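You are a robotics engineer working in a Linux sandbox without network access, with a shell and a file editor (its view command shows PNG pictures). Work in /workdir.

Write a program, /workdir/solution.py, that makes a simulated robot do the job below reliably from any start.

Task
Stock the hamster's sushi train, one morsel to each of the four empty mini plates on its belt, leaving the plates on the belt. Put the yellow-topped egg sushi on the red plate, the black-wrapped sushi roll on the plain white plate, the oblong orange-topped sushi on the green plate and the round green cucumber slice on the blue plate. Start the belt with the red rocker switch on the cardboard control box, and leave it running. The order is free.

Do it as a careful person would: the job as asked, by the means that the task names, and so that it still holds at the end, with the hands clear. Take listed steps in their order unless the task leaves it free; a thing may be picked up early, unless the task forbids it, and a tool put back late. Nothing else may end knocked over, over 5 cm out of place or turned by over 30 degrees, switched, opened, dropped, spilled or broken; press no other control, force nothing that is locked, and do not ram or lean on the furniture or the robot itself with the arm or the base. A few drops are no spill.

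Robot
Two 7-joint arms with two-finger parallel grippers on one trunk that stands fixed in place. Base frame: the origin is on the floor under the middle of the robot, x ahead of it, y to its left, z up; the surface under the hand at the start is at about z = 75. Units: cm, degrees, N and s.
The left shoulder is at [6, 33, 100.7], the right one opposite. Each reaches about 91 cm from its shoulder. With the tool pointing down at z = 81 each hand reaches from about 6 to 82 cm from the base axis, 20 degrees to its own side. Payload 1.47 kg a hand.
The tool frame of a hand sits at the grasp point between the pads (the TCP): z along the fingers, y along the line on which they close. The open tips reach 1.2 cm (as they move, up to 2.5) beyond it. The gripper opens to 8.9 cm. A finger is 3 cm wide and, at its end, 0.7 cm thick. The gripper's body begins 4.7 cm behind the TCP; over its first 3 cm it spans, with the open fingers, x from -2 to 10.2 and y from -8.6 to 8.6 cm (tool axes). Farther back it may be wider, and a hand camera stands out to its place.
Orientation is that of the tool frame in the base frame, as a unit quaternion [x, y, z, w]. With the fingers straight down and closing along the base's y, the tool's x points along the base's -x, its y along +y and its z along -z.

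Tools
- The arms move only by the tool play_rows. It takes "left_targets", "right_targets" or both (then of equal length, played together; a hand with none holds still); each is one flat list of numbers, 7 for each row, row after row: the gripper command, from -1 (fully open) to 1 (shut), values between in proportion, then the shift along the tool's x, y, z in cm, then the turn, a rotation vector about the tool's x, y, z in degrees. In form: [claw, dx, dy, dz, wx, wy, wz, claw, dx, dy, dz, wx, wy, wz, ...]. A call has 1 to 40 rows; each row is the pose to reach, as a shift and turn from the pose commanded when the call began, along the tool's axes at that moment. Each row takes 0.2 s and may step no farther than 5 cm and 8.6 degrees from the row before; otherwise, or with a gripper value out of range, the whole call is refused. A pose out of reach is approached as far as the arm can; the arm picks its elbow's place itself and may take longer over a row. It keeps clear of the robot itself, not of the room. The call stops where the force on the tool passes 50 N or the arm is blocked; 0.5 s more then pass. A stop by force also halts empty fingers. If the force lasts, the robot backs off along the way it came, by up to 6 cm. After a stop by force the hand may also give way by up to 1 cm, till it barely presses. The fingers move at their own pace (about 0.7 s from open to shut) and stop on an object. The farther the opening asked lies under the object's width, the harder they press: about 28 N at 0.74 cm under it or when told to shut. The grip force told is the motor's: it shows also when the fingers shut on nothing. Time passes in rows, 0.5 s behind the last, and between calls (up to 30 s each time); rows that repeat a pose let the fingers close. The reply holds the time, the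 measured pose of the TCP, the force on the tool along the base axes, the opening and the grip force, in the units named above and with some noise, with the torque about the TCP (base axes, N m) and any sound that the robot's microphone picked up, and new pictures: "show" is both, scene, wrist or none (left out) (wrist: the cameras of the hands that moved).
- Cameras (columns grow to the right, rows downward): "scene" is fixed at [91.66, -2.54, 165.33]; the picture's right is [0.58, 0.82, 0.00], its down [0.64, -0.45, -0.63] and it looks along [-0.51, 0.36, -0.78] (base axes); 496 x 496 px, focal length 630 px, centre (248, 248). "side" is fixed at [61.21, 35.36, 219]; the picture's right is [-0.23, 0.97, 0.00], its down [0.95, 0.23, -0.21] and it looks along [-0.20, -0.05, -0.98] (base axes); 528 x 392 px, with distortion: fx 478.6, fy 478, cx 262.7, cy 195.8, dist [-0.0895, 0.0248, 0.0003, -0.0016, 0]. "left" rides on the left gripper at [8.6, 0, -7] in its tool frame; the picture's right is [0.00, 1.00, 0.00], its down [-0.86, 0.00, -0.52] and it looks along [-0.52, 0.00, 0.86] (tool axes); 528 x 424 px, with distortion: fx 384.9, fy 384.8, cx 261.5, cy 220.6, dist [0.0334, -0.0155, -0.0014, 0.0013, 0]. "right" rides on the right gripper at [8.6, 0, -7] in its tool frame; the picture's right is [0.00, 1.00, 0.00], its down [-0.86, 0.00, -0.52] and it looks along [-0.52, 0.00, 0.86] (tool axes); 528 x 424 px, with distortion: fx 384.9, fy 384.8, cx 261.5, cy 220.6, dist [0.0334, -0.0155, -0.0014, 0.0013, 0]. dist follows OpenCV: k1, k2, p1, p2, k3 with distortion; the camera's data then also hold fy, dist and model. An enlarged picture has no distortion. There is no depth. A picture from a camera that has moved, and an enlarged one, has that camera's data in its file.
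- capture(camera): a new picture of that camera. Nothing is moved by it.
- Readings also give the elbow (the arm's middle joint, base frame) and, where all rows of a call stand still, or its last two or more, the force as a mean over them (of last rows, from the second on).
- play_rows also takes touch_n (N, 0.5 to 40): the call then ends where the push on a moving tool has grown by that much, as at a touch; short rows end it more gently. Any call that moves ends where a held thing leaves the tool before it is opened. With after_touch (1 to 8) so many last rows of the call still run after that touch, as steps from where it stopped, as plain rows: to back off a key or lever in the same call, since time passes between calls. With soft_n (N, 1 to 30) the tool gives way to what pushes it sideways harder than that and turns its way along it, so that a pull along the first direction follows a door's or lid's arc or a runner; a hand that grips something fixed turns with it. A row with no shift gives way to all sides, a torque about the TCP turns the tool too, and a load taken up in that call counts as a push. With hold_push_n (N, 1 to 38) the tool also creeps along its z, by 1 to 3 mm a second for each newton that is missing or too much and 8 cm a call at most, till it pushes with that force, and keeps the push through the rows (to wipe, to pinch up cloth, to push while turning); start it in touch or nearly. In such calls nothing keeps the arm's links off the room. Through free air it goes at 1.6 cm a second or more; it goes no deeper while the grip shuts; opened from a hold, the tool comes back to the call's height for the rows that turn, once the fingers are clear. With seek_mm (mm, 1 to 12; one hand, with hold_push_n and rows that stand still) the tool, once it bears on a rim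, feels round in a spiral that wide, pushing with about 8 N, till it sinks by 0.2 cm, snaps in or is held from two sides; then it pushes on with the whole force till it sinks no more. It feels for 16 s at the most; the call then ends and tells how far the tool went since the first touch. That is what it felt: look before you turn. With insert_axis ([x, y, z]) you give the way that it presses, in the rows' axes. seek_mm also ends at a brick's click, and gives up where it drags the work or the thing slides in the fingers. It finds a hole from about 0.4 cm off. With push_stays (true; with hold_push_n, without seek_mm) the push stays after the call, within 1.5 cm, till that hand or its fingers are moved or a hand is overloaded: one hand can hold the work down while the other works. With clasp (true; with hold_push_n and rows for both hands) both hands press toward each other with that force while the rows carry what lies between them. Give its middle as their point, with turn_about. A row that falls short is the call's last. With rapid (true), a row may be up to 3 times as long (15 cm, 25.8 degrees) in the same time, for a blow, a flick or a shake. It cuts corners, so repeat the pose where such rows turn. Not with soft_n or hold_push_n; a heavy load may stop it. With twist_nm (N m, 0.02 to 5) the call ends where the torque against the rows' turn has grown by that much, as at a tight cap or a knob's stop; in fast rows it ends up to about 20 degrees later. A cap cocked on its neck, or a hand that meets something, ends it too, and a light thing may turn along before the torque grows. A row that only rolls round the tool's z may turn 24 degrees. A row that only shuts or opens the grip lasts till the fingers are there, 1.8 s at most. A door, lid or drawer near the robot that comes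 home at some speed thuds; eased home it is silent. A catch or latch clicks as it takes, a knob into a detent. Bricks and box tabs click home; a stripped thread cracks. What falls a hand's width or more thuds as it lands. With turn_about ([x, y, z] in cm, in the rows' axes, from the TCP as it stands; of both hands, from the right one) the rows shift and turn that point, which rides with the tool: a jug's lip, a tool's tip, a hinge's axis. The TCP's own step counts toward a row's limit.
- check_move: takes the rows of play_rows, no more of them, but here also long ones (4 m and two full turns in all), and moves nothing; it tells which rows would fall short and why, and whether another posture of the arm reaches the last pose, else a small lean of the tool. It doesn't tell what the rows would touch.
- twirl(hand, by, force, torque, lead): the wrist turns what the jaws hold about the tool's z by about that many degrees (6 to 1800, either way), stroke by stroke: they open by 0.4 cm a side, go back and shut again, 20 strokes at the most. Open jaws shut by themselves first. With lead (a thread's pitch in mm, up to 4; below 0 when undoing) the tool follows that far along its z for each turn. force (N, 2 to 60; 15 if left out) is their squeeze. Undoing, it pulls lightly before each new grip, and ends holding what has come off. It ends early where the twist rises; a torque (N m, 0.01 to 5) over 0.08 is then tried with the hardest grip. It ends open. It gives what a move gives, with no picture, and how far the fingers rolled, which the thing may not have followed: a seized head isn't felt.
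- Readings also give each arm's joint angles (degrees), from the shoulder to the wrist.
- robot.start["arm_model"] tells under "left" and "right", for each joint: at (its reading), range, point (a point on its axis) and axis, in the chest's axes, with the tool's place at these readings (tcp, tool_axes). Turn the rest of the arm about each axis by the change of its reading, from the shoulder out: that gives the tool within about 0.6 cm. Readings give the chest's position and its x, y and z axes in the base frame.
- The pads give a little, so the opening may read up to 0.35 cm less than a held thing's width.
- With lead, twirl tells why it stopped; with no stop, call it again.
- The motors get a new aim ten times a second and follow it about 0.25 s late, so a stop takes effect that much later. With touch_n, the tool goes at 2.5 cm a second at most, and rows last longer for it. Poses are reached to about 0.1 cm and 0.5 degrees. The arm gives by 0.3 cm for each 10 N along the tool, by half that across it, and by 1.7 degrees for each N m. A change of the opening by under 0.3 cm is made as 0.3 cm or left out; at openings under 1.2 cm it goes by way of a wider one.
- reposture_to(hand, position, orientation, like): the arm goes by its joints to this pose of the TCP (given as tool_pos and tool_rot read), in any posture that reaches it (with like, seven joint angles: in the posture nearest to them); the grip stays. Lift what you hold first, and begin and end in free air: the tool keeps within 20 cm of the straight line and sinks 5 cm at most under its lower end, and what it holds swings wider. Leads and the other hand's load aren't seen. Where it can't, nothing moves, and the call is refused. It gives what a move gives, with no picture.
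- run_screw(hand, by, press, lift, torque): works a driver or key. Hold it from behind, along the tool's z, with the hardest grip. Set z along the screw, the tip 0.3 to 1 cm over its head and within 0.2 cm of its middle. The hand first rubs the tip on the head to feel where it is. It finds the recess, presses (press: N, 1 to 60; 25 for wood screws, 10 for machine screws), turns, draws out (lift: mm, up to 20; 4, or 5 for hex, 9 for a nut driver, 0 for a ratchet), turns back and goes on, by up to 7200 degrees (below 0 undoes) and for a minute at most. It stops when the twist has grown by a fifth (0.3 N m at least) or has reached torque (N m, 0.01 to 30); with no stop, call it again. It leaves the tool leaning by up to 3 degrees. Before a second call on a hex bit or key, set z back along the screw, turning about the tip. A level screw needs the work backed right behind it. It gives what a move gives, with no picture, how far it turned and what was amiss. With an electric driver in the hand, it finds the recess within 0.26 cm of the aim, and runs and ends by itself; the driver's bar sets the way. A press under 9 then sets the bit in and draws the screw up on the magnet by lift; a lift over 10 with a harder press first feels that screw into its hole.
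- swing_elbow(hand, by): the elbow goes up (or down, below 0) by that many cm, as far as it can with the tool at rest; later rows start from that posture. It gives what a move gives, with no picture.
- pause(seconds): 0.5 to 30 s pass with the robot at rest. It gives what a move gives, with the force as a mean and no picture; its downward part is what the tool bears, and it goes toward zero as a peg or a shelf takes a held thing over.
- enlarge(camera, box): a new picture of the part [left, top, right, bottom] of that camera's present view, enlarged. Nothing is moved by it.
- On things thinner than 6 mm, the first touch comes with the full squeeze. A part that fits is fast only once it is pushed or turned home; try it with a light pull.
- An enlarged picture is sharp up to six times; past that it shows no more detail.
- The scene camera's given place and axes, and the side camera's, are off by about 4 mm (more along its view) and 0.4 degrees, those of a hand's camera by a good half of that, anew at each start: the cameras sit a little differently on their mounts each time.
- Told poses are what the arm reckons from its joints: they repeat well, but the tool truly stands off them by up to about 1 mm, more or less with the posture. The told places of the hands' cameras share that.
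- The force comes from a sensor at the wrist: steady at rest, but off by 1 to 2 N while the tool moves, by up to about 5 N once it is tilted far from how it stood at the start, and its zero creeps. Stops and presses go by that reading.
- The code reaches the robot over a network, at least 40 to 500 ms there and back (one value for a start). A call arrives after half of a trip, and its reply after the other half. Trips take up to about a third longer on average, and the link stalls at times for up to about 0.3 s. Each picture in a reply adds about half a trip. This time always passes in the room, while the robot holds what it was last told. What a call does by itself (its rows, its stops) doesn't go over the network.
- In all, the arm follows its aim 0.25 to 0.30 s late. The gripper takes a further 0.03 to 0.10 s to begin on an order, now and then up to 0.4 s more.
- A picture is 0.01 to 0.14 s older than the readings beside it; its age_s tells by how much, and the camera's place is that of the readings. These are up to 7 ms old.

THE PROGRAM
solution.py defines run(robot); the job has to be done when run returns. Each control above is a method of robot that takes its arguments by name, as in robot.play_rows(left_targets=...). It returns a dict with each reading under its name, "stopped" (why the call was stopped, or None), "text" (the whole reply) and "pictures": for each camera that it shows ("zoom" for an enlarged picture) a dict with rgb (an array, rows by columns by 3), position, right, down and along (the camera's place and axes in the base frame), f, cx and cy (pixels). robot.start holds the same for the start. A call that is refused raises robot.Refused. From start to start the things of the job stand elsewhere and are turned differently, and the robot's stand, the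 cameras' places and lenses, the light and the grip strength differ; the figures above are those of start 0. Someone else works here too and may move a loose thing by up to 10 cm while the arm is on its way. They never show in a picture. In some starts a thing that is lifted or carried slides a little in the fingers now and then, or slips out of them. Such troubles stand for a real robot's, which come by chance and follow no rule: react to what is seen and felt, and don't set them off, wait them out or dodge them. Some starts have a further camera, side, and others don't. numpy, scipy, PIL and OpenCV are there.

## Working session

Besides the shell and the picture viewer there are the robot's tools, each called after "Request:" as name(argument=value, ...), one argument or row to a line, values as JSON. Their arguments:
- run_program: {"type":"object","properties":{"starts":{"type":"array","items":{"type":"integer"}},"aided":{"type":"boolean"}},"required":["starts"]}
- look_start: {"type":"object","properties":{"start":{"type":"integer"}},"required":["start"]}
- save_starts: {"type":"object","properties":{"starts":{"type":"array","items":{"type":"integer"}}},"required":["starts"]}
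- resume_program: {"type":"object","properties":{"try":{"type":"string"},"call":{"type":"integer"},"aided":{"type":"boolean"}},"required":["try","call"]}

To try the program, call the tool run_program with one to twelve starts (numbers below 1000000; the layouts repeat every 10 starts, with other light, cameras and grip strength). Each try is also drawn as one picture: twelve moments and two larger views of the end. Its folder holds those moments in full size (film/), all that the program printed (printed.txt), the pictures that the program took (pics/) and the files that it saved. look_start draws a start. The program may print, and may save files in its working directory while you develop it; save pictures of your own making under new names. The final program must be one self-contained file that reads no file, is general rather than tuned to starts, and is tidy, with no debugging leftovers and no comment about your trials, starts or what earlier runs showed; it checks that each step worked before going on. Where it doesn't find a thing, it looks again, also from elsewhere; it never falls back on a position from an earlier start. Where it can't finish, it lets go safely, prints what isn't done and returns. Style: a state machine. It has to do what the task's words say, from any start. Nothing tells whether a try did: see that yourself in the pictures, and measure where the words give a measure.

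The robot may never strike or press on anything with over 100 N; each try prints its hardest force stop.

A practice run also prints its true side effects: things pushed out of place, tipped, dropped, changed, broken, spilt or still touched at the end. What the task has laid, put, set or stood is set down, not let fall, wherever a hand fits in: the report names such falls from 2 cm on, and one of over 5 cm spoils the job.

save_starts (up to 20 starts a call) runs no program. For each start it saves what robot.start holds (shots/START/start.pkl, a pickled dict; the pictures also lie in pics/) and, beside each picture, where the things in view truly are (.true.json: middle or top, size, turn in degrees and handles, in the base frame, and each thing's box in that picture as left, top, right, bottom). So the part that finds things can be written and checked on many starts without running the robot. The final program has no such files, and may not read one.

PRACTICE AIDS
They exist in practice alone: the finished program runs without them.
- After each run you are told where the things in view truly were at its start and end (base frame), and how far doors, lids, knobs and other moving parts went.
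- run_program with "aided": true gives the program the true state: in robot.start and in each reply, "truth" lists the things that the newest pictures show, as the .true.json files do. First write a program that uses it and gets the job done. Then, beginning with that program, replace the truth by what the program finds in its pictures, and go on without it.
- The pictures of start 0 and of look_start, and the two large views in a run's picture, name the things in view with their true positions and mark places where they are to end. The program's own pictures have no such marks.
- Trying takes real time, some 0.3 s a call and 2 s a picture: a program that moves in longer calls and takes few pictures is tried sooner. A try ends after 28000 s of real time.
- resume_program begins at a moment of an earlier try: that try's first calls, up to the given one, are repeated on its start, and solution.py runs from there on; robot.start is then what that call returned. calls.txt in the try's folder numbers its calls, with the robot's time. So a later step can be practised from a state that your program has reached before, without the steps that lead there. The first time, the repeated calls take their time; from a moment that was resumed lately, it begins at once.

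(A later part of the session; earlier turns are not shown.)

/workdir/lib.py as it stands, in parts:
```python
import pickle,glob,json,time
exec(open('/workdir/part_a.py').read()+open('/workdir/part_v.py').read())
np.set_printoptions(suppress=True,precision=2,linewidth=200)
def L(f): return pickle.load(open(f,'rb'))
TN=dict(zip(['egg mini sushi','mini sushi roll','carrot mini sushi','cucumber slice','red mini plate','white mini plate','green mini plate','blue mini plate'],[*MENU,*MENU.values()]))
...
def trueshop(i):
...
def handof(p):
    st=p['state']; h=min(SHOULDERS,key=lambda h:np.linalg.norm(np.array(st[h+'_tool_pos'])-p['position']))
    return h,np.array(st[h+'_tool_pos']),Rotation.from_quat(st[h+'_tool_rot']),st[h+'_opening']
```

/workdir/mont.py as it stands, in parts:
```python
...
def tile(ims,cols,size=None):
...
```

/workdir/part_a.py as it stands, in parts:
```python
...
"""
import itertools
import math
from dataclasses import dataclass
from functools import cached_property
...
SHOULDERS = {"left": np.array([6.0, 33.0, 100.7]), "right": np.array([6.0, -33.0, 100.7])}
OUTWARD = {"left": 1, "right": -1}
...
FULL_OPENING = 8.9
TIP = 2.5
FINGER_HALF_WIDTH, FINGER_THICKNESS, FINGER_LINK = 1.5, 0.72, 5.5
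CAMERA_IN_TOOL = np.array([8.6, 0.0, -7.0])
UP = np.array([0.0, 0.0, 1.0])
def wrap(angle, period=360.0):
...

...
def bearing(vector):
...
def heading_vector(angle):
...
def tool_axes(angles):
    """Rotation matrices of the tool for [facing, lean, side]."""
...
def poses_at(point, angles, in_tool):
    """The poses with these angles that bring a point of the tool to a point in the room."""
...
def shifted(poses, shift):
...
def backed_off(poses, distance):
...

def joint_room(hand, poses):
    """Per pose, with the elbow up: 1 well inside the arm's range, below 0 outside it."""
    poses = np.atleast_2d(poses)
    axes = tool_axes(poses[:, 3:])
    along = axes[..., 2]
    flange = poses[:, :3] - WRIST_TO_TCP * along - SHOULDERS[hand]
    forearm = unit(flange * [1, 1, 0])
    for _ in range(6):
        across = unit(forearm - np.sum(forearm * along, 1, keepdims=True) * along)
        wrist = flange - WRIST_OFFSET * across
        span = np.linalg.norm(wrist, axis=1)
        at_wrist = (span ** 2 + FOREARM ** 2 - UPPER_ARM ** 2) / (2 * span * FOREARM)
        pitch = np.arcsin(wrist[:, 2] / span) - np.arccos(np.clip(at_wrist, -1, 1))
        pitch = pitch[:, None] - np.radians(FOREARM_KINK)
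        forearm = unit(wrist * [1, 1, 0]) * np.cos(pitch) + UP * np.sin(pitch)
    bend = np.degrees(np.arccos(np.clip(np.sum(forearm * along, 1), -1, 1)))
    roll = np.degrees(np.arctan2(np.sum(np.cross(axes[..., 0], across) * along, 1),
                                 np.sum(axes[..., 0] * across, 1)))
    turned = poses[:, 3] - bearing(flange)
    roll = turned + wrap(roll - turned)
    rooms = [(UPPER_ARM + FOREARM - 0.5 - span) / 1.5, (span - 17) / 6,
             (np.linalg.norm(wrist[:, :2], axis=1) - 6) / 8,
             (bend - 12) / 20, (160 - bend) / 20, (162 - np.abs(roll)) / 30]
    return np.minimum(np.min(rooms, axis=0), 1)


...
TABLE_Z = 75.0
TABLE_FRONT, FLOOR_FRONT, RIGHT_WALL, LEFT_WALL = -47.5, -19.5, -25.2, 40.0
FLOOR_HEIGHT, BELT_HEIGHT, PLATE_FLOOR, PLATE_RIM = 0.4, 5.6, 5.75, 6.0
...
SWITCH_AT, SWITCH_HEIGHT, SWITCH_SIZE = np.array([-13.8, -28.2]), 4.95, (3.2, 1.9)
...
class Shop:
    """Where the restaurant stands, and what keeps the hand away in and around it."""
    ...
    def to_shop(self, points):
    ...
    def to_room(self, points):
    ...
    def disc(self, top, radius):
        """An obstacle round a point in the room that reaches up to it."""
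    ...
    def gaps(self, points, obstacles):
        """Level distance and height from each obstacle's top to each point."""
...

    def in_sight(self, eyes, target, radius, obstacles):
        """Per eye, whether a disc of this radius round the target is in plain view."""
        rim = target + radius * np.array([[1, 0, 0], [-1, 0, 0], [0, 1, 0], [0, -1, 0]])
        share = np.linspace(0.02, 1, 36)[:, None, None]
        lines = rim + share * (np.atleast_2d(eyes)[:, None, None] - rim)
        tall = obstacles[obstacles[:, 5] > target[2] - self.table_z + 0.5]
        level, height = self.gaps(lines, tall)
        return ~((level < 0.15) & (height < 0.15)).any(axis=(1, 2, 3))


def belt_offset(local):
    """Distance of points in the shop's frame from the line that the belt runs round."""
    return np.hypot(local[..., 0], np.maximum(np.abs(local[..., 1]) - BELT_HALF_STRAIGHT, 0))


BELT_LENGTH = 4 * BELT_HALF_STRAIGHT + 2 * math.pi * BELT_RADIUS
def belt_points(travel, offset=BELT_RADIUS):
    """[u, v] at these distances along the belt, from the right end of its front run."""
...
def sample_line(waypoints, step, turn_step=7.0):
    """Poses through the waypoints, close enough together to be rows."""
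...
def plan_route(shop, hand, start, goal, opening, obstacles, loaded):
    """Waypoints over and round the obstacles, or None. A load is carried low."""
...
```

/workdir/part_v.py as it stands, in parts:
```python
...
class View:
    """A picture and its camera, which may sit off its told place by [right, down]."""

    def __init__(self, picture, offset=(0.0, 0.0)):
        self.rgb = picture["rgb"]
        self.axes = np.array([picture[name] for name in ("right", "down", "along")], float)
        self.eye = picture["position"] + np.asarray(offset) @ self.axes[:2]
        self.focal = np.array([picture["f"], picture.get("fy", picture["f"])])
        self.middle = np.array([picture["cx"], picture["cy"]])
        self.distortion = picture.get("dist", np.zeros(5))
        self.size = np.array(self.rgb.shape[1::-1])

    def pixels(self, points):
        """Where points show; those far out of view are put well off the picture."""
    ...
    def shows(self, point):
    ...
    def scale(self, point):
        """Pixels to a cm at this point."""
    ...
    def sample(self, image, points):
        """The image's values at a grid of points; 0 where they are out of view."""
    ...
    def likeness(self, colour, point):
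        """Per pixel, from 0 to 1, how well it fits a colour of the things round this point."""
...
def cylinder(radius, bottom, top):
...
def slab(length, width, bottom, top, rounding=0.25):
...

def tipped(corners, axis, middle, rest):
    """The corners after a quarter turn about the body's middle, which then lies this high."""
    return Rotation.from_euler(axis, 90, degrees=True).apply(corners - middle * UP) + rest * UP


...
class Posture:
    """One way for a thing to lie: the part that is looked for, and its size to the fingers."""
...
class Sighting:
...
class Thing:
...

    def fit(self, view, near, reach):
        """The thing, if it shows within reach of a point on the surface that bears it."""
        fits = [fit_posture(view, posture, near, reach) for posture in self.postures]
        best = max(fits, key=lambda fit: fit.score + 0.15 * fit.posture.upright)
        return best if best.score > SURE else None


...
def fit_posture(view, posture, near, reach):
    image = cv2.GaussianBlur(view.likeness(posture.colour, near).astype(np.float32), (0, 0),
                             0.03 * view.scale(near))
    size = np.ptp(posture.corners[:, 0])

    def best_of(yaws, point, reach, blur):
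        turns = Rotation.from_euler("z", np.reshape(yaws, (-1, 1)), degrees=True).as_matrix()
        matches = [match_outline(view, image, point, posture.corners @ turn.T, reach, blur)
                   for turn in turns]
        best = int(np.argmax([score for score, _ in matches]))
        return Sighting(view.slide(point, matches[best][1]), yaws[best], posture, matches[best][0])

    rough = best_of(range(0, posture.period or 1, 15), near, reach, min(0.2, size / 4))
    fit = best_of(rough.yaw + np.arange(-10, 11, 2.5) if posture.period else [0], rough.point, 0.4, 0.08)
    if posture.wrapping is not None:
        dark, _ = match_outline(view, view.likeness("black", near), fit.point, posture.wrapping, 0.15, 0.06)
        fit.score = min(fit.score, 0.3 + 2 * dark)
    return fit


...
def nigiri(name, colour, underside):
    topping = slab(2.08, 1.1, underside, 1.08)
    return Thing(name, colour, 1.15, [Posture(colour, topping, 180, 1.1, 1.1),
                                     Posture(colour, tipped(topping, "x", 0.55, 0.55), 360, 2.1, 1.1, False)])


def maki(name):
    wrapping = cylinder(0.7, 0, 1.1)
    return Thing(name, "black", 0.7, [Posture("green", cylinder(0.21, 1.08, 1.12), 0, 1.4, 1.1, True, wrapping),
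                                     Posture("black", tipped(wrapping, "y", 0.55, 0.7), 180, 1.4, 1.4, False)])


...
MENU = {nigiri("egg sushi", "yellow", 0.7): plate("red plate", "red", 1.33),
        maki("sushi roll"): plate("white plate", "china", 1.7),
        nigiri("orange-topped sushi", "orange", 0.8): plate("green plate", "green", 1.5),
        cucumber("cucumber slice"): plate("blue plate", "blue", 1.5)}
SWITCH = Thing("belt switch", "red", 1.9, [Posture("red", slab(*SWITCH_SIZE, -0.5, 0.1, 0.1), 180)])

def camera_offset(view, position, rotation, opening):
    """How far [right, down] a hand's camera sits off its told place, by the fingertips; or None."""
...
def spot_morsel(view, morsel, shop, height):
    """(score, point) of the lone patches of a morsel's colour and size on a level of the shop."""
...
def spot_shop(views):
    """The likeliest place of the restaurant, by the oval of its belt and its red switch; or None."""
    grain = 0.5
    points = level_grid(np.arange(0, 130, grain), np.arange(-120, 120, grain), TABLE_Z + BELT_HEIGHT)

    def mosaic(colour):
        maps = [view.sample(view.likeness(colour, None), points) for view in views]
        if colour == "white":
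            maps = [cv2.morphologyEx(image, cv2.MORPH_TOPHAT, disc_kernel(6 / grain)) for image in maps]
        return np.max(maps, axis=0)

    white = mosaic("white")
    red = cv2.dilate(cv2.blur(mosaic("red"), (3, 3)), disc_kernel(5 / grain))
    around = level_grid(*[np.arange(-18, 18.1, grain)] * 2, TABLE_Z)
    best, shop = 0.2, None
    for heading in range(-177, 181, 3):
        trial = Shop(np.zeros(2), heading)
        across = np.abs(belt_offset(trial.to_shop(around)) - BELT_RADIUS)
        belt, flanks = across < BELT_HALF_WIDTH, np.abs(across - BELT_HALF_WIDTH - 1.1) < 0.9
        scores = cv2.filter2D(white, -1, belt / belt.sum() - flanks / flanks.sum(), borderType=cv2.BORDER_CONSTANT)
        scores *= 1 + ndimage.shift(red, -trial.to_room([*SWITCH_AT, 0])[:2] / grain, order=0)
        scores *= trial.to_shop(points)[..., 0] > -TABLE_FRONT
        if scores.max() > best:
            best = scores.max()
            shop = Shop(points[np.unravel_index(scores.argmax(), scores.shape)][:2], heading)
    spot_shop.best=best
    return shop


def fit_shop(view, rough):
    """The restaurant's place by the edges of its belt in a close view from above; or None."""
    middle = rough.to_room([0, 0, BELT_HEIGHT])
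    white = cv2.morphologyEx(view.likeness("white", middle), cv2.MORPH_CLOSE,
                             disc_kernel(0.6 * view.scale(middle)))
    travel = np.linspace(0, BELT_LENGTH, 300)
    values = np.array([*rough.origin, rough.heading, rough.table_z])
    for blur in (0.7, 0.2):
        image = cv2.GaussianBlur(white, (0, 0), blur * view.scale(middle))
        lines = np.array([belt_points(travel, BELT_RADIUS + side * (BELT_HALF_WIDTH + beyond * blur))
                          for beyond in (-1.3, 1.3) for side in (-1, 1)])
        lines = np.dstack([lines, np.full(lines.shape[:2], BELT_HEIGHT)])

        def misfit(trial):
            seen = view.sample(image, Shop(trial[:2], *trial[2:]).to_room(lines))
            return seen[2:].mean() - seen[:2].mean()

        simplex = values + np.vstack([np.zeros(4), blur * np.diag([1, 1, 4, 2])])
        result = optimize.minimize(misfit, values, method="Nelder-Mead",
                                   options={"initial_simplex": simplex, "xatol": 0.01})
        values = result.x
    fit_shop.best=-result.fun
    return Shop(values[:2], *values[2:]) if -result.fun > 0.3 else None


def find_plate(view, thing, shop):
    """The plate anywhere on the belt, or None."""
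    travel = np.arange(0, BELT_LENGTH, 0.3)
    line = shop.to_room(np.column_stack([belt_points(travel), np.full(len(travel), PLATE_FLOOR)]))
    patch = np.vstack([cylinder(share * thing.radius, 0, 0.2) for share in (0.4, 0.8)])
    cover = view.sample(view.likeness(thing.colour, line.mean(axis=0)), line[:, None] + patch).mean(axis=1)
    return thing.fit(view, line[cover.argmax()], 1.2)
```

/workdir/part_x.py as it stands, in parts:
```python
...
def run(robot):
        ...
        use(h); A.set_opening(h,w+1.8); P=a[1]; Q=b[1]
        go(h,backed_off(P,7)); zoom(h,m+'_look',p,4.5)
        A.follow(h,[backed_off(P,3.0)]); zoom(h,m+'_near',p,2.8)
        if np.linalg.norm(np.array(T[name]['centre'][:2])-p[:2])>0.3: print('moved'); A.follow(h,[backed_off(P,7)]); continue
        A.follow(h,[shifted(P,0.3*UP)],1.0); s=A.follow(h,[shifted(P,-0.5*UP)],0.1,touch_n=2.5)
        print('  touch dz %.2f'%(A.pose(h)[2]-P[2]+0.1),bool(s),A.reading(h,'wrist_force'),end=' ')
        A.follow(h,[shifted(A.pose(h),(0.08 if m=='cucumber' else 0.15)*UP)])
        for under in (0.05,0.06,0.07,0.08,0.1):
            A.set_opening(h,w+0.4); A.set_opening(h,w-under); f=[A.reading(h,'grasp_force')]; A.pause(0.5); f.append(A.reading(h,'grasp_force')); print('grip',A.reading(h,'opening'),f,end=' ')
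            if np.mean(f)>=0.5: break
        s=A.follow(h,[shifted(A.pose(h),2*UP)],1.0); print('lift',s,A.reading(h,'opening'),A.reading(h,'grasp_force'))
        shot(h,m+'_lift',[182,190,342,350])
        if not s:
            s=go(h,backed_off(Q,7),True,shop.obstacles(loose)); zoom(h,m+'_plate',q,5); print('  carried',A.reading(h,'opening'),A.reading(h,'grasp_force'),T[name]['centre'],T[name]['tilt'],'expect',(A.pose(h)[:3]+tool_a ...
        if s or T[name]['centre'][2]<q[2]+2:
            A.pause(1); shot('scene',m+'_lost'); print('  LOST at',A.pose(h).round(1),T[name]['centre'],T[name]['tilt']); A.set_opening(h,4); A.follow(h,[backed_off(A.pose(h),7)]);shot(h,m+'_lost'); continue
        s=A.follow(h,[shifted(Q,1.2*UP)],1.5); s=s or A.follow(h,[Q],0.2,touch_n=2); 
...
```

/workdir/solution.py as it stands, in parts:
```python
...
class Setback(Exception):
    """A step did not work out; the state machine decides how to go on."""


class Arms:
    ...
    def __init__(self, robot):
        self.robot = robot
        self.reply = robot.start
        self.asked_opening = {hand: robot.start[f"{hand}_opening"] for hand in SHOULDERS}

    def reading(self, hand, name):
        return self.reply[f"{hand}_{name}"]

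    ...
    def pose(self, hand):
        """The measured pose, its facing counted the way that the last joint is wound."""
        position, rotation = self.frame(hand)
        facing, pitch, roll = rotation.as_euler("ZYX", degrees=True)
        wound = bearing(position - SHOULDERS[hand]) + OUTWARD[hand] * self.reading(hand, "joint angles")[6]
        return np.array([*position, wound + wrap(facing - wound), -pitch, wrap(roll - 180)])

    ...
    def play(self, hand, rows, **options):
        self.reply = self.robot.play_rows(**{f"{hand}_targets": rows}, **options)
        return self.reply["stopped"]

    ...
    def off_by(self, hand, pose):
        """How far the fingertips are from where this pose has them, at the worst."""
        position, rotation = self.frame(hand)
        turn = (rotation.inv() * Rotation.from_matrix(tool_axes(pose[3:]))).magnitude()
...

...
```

View /workdir/v/a.png

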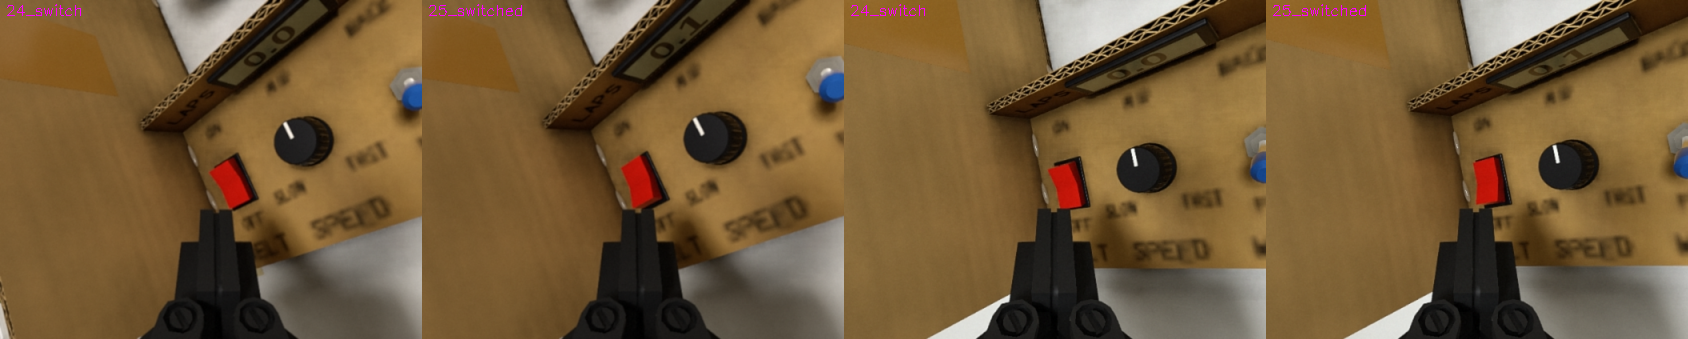

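```bash
cd /workdir
grep -h -i -E "lost|go (left|right) (True|False) [^N]|lift [^N]" runs/00[4567]*/log.txt runs/00[4567]*/printed.txt | cut -c1-260 | sort -u | head; grep -h -A1 "^cucumber" runs/007*/log.txt | cut -c1-200; ls runs/007_start11/pics | head -8; cat runs/007_start11/pics/$(ls runs/007_start11/pics | grep json | grep -v true| sed -n 8p)
```

```text
  LOST at [  29.5   43.    78.7 -116.9    9.8    0. ] [29.8, 43.6, 75.5] 0
  LOST at [  29.5   43.    79.9 -117.4   10.1   -0.2] [29.8, 43.6, 75.5] 0
  LOST at [ 2.95e+01  4.30e+01  7.99e+01 -1.17e+02  1.02e+01  1.00e-01] [29.8, 43.6, 75.5] 0
  LOST at [ 53.8  36.2  79.7 -60.   30.1  -0.2] [54.1, 35.9, 75.2] 0
  LOST at [ 53.9  36.1  79.9 -59.8  29.8  -0.1] [54.1, 35.9, 75.2] 0
  LOST at [ 53.9  36.2  79.9 -60.   30.1  -0.3] [54.1, 35.9, 75.2] 0
  LOST at [ 53.9  36.2  80.  -60.4  30.    0.3] [54.1, 35.9, 75.2] 0
  LOST at [68.8 37.1 90.6 49.9  0.2  0.2] [59.5, 37.1, 75.8] 180
  go left False the arm fell short zmax 110.0 [ 104.  118. -135.  161.   55.  114.    2.] [2.7, 5.29, 90.29] left hand would fall short: row 25, 26, 27, 28, 29, 30, 31, 32, 33, 34, 35, 36, 37, 38 (row 25: the arm would meet the robot's body; short by 1.9 cm an
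  go left False the arm fell short zmax 96.3 [ 106.  118. -129.  158.   63.  113.    4.] [2.19, 5.61, 89.8] left hand would fall short: row 5, 6, 7, 8 (row 5: the arm would meet the robot's body; short by 2.0 cm and 1.0 degrees; another posture of the arm reac
cucumber left cost 2.8 [-60.  35.  -0.] cl 9.4 [70. 35.  0.] cl 1.5 True
  touch dz -0.04 True [-0.6, -0.1, 0.9] grip 1.88 [0.1, 0.0] grip 1.84 [1.7, 1.2] lift None 1.84 1.6
--
cucumber left cost 1.0 [15.  0.  0.] cl 2.1 [50.  0.  0.] cl 1.4 True
  touch dz -0.06 True [-0.1, -0.2, -0.2] grip 1.88 [1.5, 1.0] lift None 1.88 0.6
--
cucumber left cost 2.8 [-60.  30.  -0.] cl 8.3 [40. 30.  0.] cl 1.4 True
  go left True None zmax 90.3 [-100.   61.   83.  133.  -48.   42.  -47.] [6.8, 59.4, 114.5] 
--
cucumber left cost 1.3 [-15. -10.  -0.] cl 5.4 [-120.  -10.   -0.] cl 1.5 True
  touch dz -0.04 True [0.7, 0.4, 0.5] grip 1.89 [0.0, 0.2] grip 1.83 [1.4, 1.3] lift None 1.83 1.8
--
cucumber left cost 2.6 [-75.  30.  -0.] cl 14.7 [90. 30.  0.] cl 1.5 True
  touch dz -0.06 True [-0.3, -0.3, 0.5] grip 1.89 [0.6, 0.9] lift None 1.89 0.4
000_left.json
000_left.png
000_right.json
000_right.png
000_scene.json
000_scene.png
000_side.json
000_side.png
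{"position": [67.85, 38.12, 94.24], "right": [-0.714, -0.7001, 0.0013], "down": [-0.7, 0.7139, 0.0174], "along": [-0.0132, 0.0115, -0.9998], "f": 909.9, "cx": 264.2, "cy": 230.1, "age_s": 0.136}
```

```bash
cd /workdir; python3 - <<'E'
s=open('part_a.py').read()
s=s.replace("import itertools\nimport math\n","import enum\nimport itertools\nimport math\nfrom collections import Counter\n")
a=s.index('    def in_sight'); b=s.index('def belt_offset')
s=s[:a]+'''    def in_sight(self, eyes, targets, radius, obstacles):
        """Per eye, whether a disc of this radius round its target is in plain view."""
        rims = np.atleast_2d(targets)[:, None] + radius * np.array([[1, 0, 0], [-1, 0, 0], [0, 1, 0], [0, -1, 0]])
        share = np.linspace(0, 1, 40)[:, None, None] ** 2
        lines = rims[:, None] + share * (np.atleast_2d(eyes)[:, None, None] - rims[:, None])
        tall = obstacles[obstacles[:, 5] > rims[..., 2].min() - self.table_z + 0.5]
        level, height = self.gaps(lines, tall)
        return ~((level < 0.15) & (height < 0.15)).any(axis=(1, 2, 3))


'''+s[b:]
s=s.replace('''def joint_room(hand''','''def azimuth(hand, point):
    """The bearing of a point or pose from this hand's shoulder."""
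    return bearing(np.asarray(point)[..., :3] - SHOULDERS[hand])


def joint_room(hand''')
open('part_a.py','w').write(s)
E
cat > part_p.py <<'E'


# ------------------------------------------------------------------------------- stances

LOOK_BACK, NEAR_BACK, HOVER = 7.0, 3.0, 1.3
ROOM_TO_GRIP, ROOM_TO_RELEASE = 1.8, 0.7
TRAVEL_HEIGHT = 31.0
CAMERA_TILT = 31.0
LEANS = (0, 10, 15, 20, 25, 30, 35, 40, -10, -15, -20, -25)
RIGHTING_LEANS = (3, 63)
ALL_ROUND = np.arange(0, 360, 10)


def tip_gap(posture):
    """How far above the surface the fingertips stay as they grip."""
    return 0.08 if posture.height < 1 else 0.15


def held_middle(lean, posture):
    """Where, in the tool frame, a morsel's middle lies once it is gripped with this lean."""
    cos, sin = heading_vector(lean)
    inward = 0 if lean == 0 else min(0.4, 0.35 / math.tan(math.radians(2 * abs(lean))))
    lowest = np.sign(lean) * np.array([inward * cos - FINGER_HALF_WIDTH, 0, inward * sin]) + TIP * UP
    return lowest + (posture.height / 2 - tip_gap(posture)) * np.array([sin, 0, -cos])


def best_stance(shop, hand, middles, facings, lean, held, opening, obstacles, radius, extra=0.0):
    """Cost and pose of the best way to bring the held point to one of the middles."""
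    middles = np.broadcast_to(middles, (len(facings), 3))
    turned = wrap(facings - azimuth(hand, middles))
    angles = np.column_stack([azimuth(hand, middles) + turned, 0 * turned + lean, 0 * turned])
    poses = poses_at(middles, angles, held)
    looks = backed_off(poses, LOOK_BACK)
    room = np.minimum(joint_room(hand, poses), joint_room(hand, looks))
    costs = 3 * (1 - room) + np.abs(turned) / 200 + extra
    fit = [index for index in np.argsort(costs) if room[index] >= 0][:40]
    if not fit:
        return np.inf, None
    poses, looks, costs = poses[fit], looks[fit], costs[fit]
    clearance = np.min([shop.clearance(stage, opening, obstacles)
                        for stage in (poses, backed_off(poses, NEAR_BACK), looks)], axis=0)
    eyes = looks[:, :3] + tool_axes(looks[:, 3:]) @ CAMERA_IN_TOOL
    costs += 4 * np.maximum(1.5 - clearance, 0) + 3 * ~shop.in_sight(eyes, middles[fit], radius, obstacles)
    costs[clearance < 0.35] = np.inf
    return costs.min(), poses[costs.argmin()]


def best_overlook(shop, hand, point, distance, facing):
    """Cost and pose from which this hand's camera looks down on a point."""
    angles = np.array(list(itertools.product(azimuth(hand, point) + np.arange(-90, 91, 10),
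                                             range(10, 50, 5), [0])), float)
    sight = tool_axes(angles - [0, CAMERA_TILT, 0])[..., 2]
    poses = poses_at(point - distance * sight, angles, CAMERA_IN_TOOL)
    room = joint_room(hand, poses)
    costs = 3 * (1 - room) + np.abs(angles[:, 1] - CAMERA_TILT) / 8 + np.abs(wrap(angles[:, 0] - facing)) / 40
    costs[(room < 0) | (shop.clearance(poses, FULL_OPENING, shop.obstacles(above=6)) < 1.5)] = np.inf
    return costs.min(), poses[costs.argmin()]


def best_press(shop, hand, point):
    """Cost and pose that put the lowest corner of the shut fingers on a point of the switch."""
    facings = azimuth(hand, point) + wrap(shop.heading - azimuth(hand, point)) + np.arange(-60, 61, 15)
    angles = np.array(list(itertools.product(facings, range(20, 45, 5), range(-40, 41, 10))), float)
    corners = np.array([[x * FINGER_HALF_WIDTH, y * FINGER_THICKNESS, TIP] for x in (-1, 1) for y in (-1, 1)])
    poses = poses_at(point, angles, corners[np.argmin((tool_axes(angles) @ corners.T)[:, 2], axis=1)])
    room = np.minimum(joint_room(hand, poses), joint_room(hand, backed_off(poses, LOOK_BACK)))
    clearance = shop.clearance(poses, 0, shop.obstacles(above=SWITCH_HEIGHT))
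    costs = 3 * (1 - room) + 4 * np.maximum(1.5 - clearance, 0) + np.abs(angles[:, 2]) / 30 + angles[:, 1] / 40
    costs[(room < 0) | (clearance < 0.3)] = np.inf
    return costs.min(), poses[costs.argmin()]


def perch(hand, pose, height):
    """A pose with the same angles, high over everything, as near as the arm's range allows."""
    high = shifted(pose, max(height - pose[2], 0) * UP)
    outward = np.r_[heading_vector(azimuth(hand, pose)), 0]
    poses = np.array([shifted(high, step * outward) for step in sorted(range(-24, 19, 3), key=abs)])
    return poses[np.argmax(np.minimum(joint_room(hand, poses), 0.3))]


def parking(hand):
    """A pose out at the hand's own side, clear of the cameras' view."""
    facing = 75.0 * OUTWARD[hand]
    return np.array([*(SHOULDERS[hand][:2] + 40 * heading_vector(facing)), TABLE_Z + 35, facing, 0, 0])
E
cat > part_m.py <<'E'


# ------------------------------------------------------------------------ arms and cameras

class Setback(Exception):
    """A step did not work out; the state machine decides how to go on."""


class Arms:
    """The robot's moves, in terms of poses and openings."""

    def __init__(self, robot):
        self.robot = robot
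        self.reply = robot.start
        self.asked_opening = {hand: robot.start[f"{hand}_opening"] for hand in SHOULDERS}

    def reading(self, hand, name):
        return self.reply[f"{hand}_{name}"]

    def frame(self, hand):
        rotation = Rotation.from_quat(self.reading(hand, "tool_rot"))
        return np.array(self.reading(hand, "tool_pos"), float), rotation

    def pose(self, hand):
        """The measured pose, its facing counted the way that the last joint is wound."""
        position, rotation = self.frame(hand)
        facing, pitch, roll = rotation.as_euler("ZYX", degrees=True)
        wound = azimuth(hand, position) + OUTWARD[hand] * self.reading(hand, "joint angles")[6]
        return np.array([*position, wound + wrap(facing - wound), -pitch, wrap(roll - 180)])

    def elbow_twist(self, hand):
        return abs(self.reading(hand, "joint angles")[2])

    def off_by(self, hand, pose):
        """How far the fingertips are from where this pose has them, at the worst."""
        position, rotation = self.frame(hand)
        turn = (rotation.inv() * Rotation.from_matrix(tool_axes(pose[3:]))).magnitude()
        return np.linalg.norm(position - pose[:3]) + 2 * TIP * turn

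    def rows(self, hand, poses):
        position, rotation = self.frame(hand)
        poses = np.atleast_2d(poses)
        shifts = rotation.inv().apply(poses[:, :3] - position)
        turns = (rotation.inv() * Rotation.from_matrix(tool_axes(poses[:, 3:]))).as_rotvec(degrees=True)
        claw = np.clip(1 - 2 * self.asked_opening[hand] / FULL_OPENING, -1, 1)
        return np.column_stack([np.full(len(poses), claw), shifts, turns]).ravel().tolist()

    def play(self, hand, rows, **options):
        self.reply = self.robot.play_rows(**{f"{hand}_targets": rows}, **options)
        return self.reply["stopped"]

    def in_reach(self, hand, poses):
        verdict = self.robot.check_move(**{f"{hand}_targets": self.rows(hand, poses)})
        return "fall short" not in verdict["text"]

    def move(self, hand, waypoints, step):
        """Go through the waypoints, in stretches that are checked first, with the elbow kept up."""
        ahead = list(waypoints)
        while ahead:
            poses = sample_line([self.pose(hand), *ahead], step)[1:]
            stretch, ahead = poses[:22], list(poses[22:])
            if len(stretch) > 8 and not self.in_reach(hand, stretch):
                raise Setback(f"the {hand} arm cannot follow its way")
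            stopped = self.play(hand, self.rows(hand, stretch))
            if stopped or self.off_by(hand, stretch[-1]) > 1.0:
                raise Setback(f"the {hand} arm did not arrive: {stopped or 'it fell short'}")
            if ahead and 30 < self.elbow_twist(hand) < 100:
                self.reply = self.robot.swing_elbow(hand=hand, by=20)

    def feel(self, hand, goal, force, step):
        """Go straight toward the goal until the push reaches this force; whether it did."""
        poses = sample_line([self.pose(hand), goal], step)[1:]
        return bool(self.play(hand, self.rows(hand, poses[:40]), touch_n=force))

    def swing_to(self, hand, pose):
        """Go by the joints, through free air, and arrive with the elbow up."""
        outward, toward = OUTWARD[hand], azimuth(hand, pose)
        self.reply = self.robot.reposture_to(
            hand=hand, position=pose[:3].tolist(),
            orientation=Rotation.from_matrix(tool_axes(pose[3:])).as_quat().tolist(),
            like=[float(-outward * toward), 0, 0, 100, 0, 70, float(outward * (pose[3] - toward))])
        if self.off_by(hand, pose) > 1.0:
            raise Setback(f"the {hand} arm did not arrive: {self.reply['stopped']}")

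    def set_opening(self, hand, opening):
        if opening != self.asked_opening[hand]:
            self.asked_opening[hand] = opening
            self.play(hand, self.rows(hand, self.pose(hand))[:1] + [0.0] * 6)

    def pause(self, seconds):
        self.reply = self.robot.pause(seconds=seconds)

    def grip_force(self, hand):
        first = self.reading(hand, "grasp_force")
        self.pause(0.5)
        return (first + self.reading(hand, "grasp_force")) / 2


class Cameras:
    """Takes pictures, and learns from the fingertips in them how the hands' cameras sit."""

    def __init__(self, robot, arms):
        self.robot, self.arms = robot, arms
        self.fixed = [name for name in robot.start["pictures"] if name not in SHOULDERS]
        self.start_frames = {hand: arms.frame(hand) for hand in SHOULDERS}
        self.offsets = {hand: [] for hand in SHOULDERS}

    def as_view(self, camera, picture):
        view = View(picture)
        if camera in SHOULDERS:
            offset = camera_offset(view, *self.arms.frame(camera), self.arms.reading(camera, "opening"))
            if offset is not None:
                self.offsets[camera].append(offset)
            if self.offsets[camera]:
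                view.eye = view.eye + np.median(self.offsets[camera], axis=0) @ view.axes[:2]
        return view

    def aim(self, camera):
        """The camera's present place and lens, without a new picture."""
        view = View(self.robot.start["pictures"][camera])
        if camera in SHOULDERS:
            (position, rotation), (start, start_rotation) = self.arms.frame(camera), self.start_frames[camera]
            turn = rotation * start_rotation.inv()
            view.eye, view.axes = position + turn.apply(view.eye - start), turn.apply(view.axes)
        return view

    def look(self, camera):
        return self.as_view(camera, self.robot.capture(camera=camera)["pictures"][camera])

    def zoom(self, camera, point, radius):
        aim = self.aim(camera)
        centre = np.clip(aim.pixels(point), 0, aim.size)
        half = np.maximum(radius * aim.scale(point), 24) * aim.size / aim.size[1]
        box = [*np.maximum(centre - half, 0), *np.minimum(centre + half, aim.size)]
        picture = self.robot.enlarge(camera=camera, box=[int(edge) for edge in box])["pictures"]["zoom"]
        return self.as_view(camera, picture)

    def inspect(self, camera, thing, near, reach, tipped_too=False):
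        """The thing, if an enlarged picture shows it within reach of this point."""
        if not self.aim(camera).shows(near):
            return None
        return thing.fit(self.zoom(camera, near + 0.4 * UP, reach + 2.5), near, reach, tipped_too)
E
cat > part_s.py <<'E'


# --------------------------------------------------------------------- the state machine

class State(enum.Enum):
    CLEAR_VIEW = "clear_view"
    FIND_SHOP = "find_shop"
    SURVEY_BELT = "survey_belt"
    FIND_MORSELS = "find_morsels"
    PLAN = "plan"
    APPROACH = "approach"
    GRIP = "grip"
    CARRY = "carry"
    SET_DOWN = "set_down"
    CHECK_PLATE = "check_plate"
    START_BELT = "start_belt"
    CHECK_BELT = "check_belt"
    RECOVER = "recover"
    WITHDRAW = "withdraw"
    DONE = "done"


@dataclass
class Errand:
    """One morsel's way in one hand: to its plate, or to a better place on the table."""
    morsel: Thing
    hand: str
    pick: np.ndarray
    place: np.ndarray
    held: np.ndarray
    spot: np.ndarray = None     # the place on the table, if it does not go to its plate


MAX_ERRANDS, MAX_SEARCHES, MAX_SETBACKS = 9, 3, 14
PRESS_FORCES = (22, 38, 40)
SQUEEZES = (0.05, 0.06, 0.07, 0.08, 0.09, 0.1, 0.12, 0.14, 0.16, 0.18)


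class Job:
    """Each state is a method that does one step, checks it and returns the next state."""

    def __init__(self, robot):
        self.arms = Arms(robot)
        self.cameras = Cameras(robot, self.arms)
        self.shop = None
        self.plates = {}            # morsel: the middle of its plate's floor
        self.sightings = {}         # morsel: where and how it was last seen
        self.served, self.handled, self.given_up = set(), set(), set()
        self.tries = Counter()
        self.errand = None
        self.last_errand = None
        self.holding = False
        self.belt_running = False

    # ---- getting about

    def waiting(self):
        return [morsel for morsel in MENU if morsel not in self.served | self.given_up]

    def obstacles(self, without=None, above=-1.0):
        loose = [self.shop.disc(seen.point + seen.posture.height * UP, morsel.radius + 0.1)
                 for morsel, seen in self.sightings.items() if morsel is not without]
        return self.shop.obstacles(loose, above)

    def is_parked(self, hand):
        return self.arms.off_by(hand, parking(hand)) < 2

    def cheapest(self, stance):
        """The hand and pose for which a stance costs least; a hand that is out is preferred."""
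        options = {hand: stance(hand) for hand in SHOULDERS}
        hand = min(options, key=lambda hand: options[hand][0] + 0.7 * self.is_parked(hand))
        return (hand, options[hand][1]) if np.isfinite(options[hand][0]) else (None, None)

    def route(self, hand, start, goal):
        return plan_route(self.shop, hand, start, goal, self.arms.asked_opening[hand], self.obstacles(), False)

    def follow_route(self, hand, goal):
        if self.arms.off_by(hand, goal) > 0.2:
            route = self.route(hand, self.arms.pose(hand), goal) if self.shop else [None, goal]
            if route is None:
                raise Setback(f"there is no free way for the {hand} hand")
            self.arms.move(hand, route[1:], 4.0)

    def travel(self, hand, goal):
        """Take an empty hand to a pose: directly if it is near, else high over everything."""
        here = self.arms.pose(hand)
        near = (abs(azimuth(hand, goal) - azimuth(hand, here)) < 25 and abs(goal[3] - here[3]) < 90
                and self.arms.elbow_twist(hand) < 35)
        if not (near and self.shop and self.route(hand, here, goal)):
            height = (self.shop.table_z if self.shop else TABLE_Z) + TRAVEL_HEIGHT
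            self.follow_route(hand, perch(hand, here, height))
            self.arms.swing_to(hand, perch(hand, goal, height))
        self.follow_route(hand, goal)

    def park(self, but=None):
        for hand in SHOULDERS:
            if hand != but and not self.is_parked(hand):
                self.travel(hand, parking(hand))

    def bring(self, hand, goal, opening):
        self.park(but=hand)
        self.arms.set_opening(hand, opening)
        self.travel(hand, goal)

    def overlook(self, local, distance, turn=0.0):
        """Put a hand's camera over a point of the shop; returns that hand, or None."""
        point = self.shop.to_room(local)
        hand, pose = self.cheapest(
            lambda hand: best_overlook(self.shop, hand, point, distance, self.shop.heading + turn))
        if hand:
            self.bring(hand, pose, FULL_OPENING)
        return hand

    def overlook_belt(self, attempt):
        along, turn = [(0, 0), (-4, 20), (4, -20)][attempt % 3]
        hand = self.overlook([-1, along, BELT_HEIGHT], 31, turn)
        if hand is None:
            raise Setback("no hand can look down on the belt")
        return hand

    # ---- finding things

    def search(self, camera, morsels, tipped_too):
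        """Look through this camera's whole picture for these morsels; returns those not found."""
        view, missing = self.cameras.look(camera), []
        for morsel in morsels:
            levels = (0, BELT_HEIGHT) if morsel in self.handled else (0,)
            spots = [(score * (0.5 if self.shop.to_shop(point)[0] > FLOOR_FRONT else 1), point)
                     for level in levels for score, point in spot_morsel(view, morsel, self.shop, level)]
            spots = [point for score, point in sorted(spots, key=lambda spot: -spot[0]) if score > 0.08]
            found = (self.cameras.inspect(camera, morsel, point, 1.5, tipped_too) for point in spots[:5])
            sighting = next(filter(None, found), None)
            if sighting:
                self.sightings[morsel] = sighting
            else:
                missing.append(morsel)
        return missing

    def lookouts(self):
        """Points of the shop to look down on, those by the last errand's way first."""
        points = np.array([[u, v, 0] for u in (-33, -10) for v in (-15, 15, -45, 45)
                           if u < FLOOR_FRONT or RIGHT_WALL < v < LEFT_WALL] + [[8, 0, 0]], float)
        if self.last_errand:
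            ends = self.shop.to_shop([self.last_errand.pick[:3], self.last_errand.place[:3]])
            points = points[np.argsort(np.linalg.norm(points[:, None] - ends, axis=2).sum(axis=1))]
        return points

    def lies_on_plate(self, morsel, sighting):
        return bool(sighting and sighting.posture.upright and MENU[morsel].radius - 0.55
                    > np.linalg.norm((sighting.point - self.plates[morsel])[:2]))

    def note(self, morsel, sighting):
        """Keep what a look at a morsel's plate showed."""
        self.sightings.pop(morsel, None)
        self.served.discard(morsel)
        if sighting:
            self.sightings[morsel] = sighting
        if self.lies_on_plate(morsel, sighting):
            self.served.add(morsel)

    # ---- choosing a way

    def errands(self, morsel, to_plate):
        """(cost, errand) of each way to take a morsel to its plate, or to the table nearer to it."""
        shop, seen, plate_point = self.shop, self.sightings[morsel], self.plates[morsel]
        posture = seen.posture
        if not posture.upright:
            ways = [([seen.yaw], *RIGHTING_LEANS), ([seen.yaw + 180], *RIGHTING_LEANS[::-1])]
            if posture.period == 180:
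                ways += [([facing + 180], *leans) for (facing,), *leans in ways]
        else:
            ways = [([seen.yaw, seen.yaw + 180] if posture.period else ALL_ROUND, lean, lean) for lean in LEANS]
        if to_plate:
            targets, facings, extra = plate_point + (PLATE_RIM - PLATE_FLOOR + 0.1 - tip_gap(posture)) * UP, ALL_ROUND, 0
            rest = PLATE_RIM
        else:
            targets, facings, extra = self.table_spots(morsel)
            rest = 0.0
        middles = targets + (posture.height / 2 if posture.upright else 0.9) * UP
        at_pick = self.obstacles(morsel, seen.point[2] - shop.table_z + 0.3)
        at_place = self.obstacles(morsel, rest)
        for hand, (pick_facings, lean, place_lean) in itertools.product(SHOULDERS, ways):
            held = held_middle(lean, posture)
            pick_cost, pick = best_stance(shop, hand, seen.point + posture.height / 2 * UP, np.array(pick_facings),
                                          lean, held, posture.width + ROOM_TO_GRIP, at_pick, 1.0)
            if np.isfinite(pick_cost):
                place_cost, place = best_stance(shop, hand, middles, facings, place_lean, held,
                                                posture.width + ROOM_TO_RELEASE, at_place, 1.6, extra)
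                if np.isfinite(place_cost):
                    spot = None if to_plate else np.r_[(place[:3] + tool_axes(place[3:]) @ held)[:2], shop.table_z]
                    yield (pick_cost + place_cost + abs(lean) / 15 + 0.7 * self.is_parked(hand)
                           + 3 * self.tries[morsel, hand, lean]), Errand(morsel, hand, pick, place, held, spot)

    def table_spots(self, morsel):
        """Points, facings and costs of free places on the table; those near the plate are cheap."""
        local = np.array(list(itertools.product((-40, -33, -26), range(-40, 41, 8), [0])), float)
        spots = self.shop.to_room(local)
        lying = np.array([seen.point for seen in self.sightings.values()])
        spots = spots[np.linalg.norm(spots[:, None] - lying, axis=2).min(axis=1) > 5]
        points, facings = np.repeat(spots, 12, axis=0), np.tile(np.arange(0, 360, 30), len(spots))
        toward = self.plates[morsel] - points
        return points, facings, np.linalg.norm(toward, axis=1) / 6 + np.abs(wrap(facings - bearing(toward), 180)) / 45

    def carry_route(self, errand, start):
        width = self.sightings[errand.morsel].posture.width
        return plan_route(self.shop, errand.hand, start, backed_off(errand.place, LOOK_BACK), width,
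                          self.obstacles(errand.morsel), True)

    def best_errand(self, morsel, to_plate):
        options = sorted(self.errands(morsel, to_plate), key=lambda option: option[0])
        return next((errand for _, errand in options[:6]
                     if self.carry_route(errand, backed_off(errand.pick, NEAR_BACK))), None)

    # ---- the states

    def clear_view(self):
        self.park()
        return State.FIND_SHOP

    def find_shop(self):
        """Find the restaurant in the fixed cameras' pictures, else look round with the hands."""
        self.tries["shop"] += 1
        self.shop = None
        views = [self.cameras.look(camera) for camera in self.cameras.fixed] if self.tries["shop"] == 1 else []
        for hand, toward in itertools.product(SHOULDERS, (-25, 10, 45)) if not views else ():
            facing = OUTWARD[hand] * toward
            self.bring(hand, np.array([*(SHOULDERS[hand][:2] + 45 * heading_vector(facing)), TABLE_Z + 40,
                                       facing, 50, 0]), FULL_OPENING)
            views.append(self.cameras.look(hand))
        self.shop = spot_shop(views)
        if self.shop is None:
            return State.FIND_SHOP if self.tries["shop"] < MAX_SEARCHES else State.WITHDRAW
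        return State.SURVEY_BELT

    def survey_belt(self):
        """From above: where the belt and the plates are, and which morsels lie on them."""
        for attempt in range(MAX_SEARCHES):
            hand = self.overlook_belt(attempt)
            view = self.cameras.look(hand)
            shop = fit_shop(view, self.shop)
            if shop is None:
                continue
            if not self.plates:
                self.shop = shop
            for morsel, its_plate in MENU.items():
                if morsel in self.handled and morsel in self.plates:
                    sighting = self.cameras.inspect(hand, morsel, self.plates[morsel], 2.0, True)
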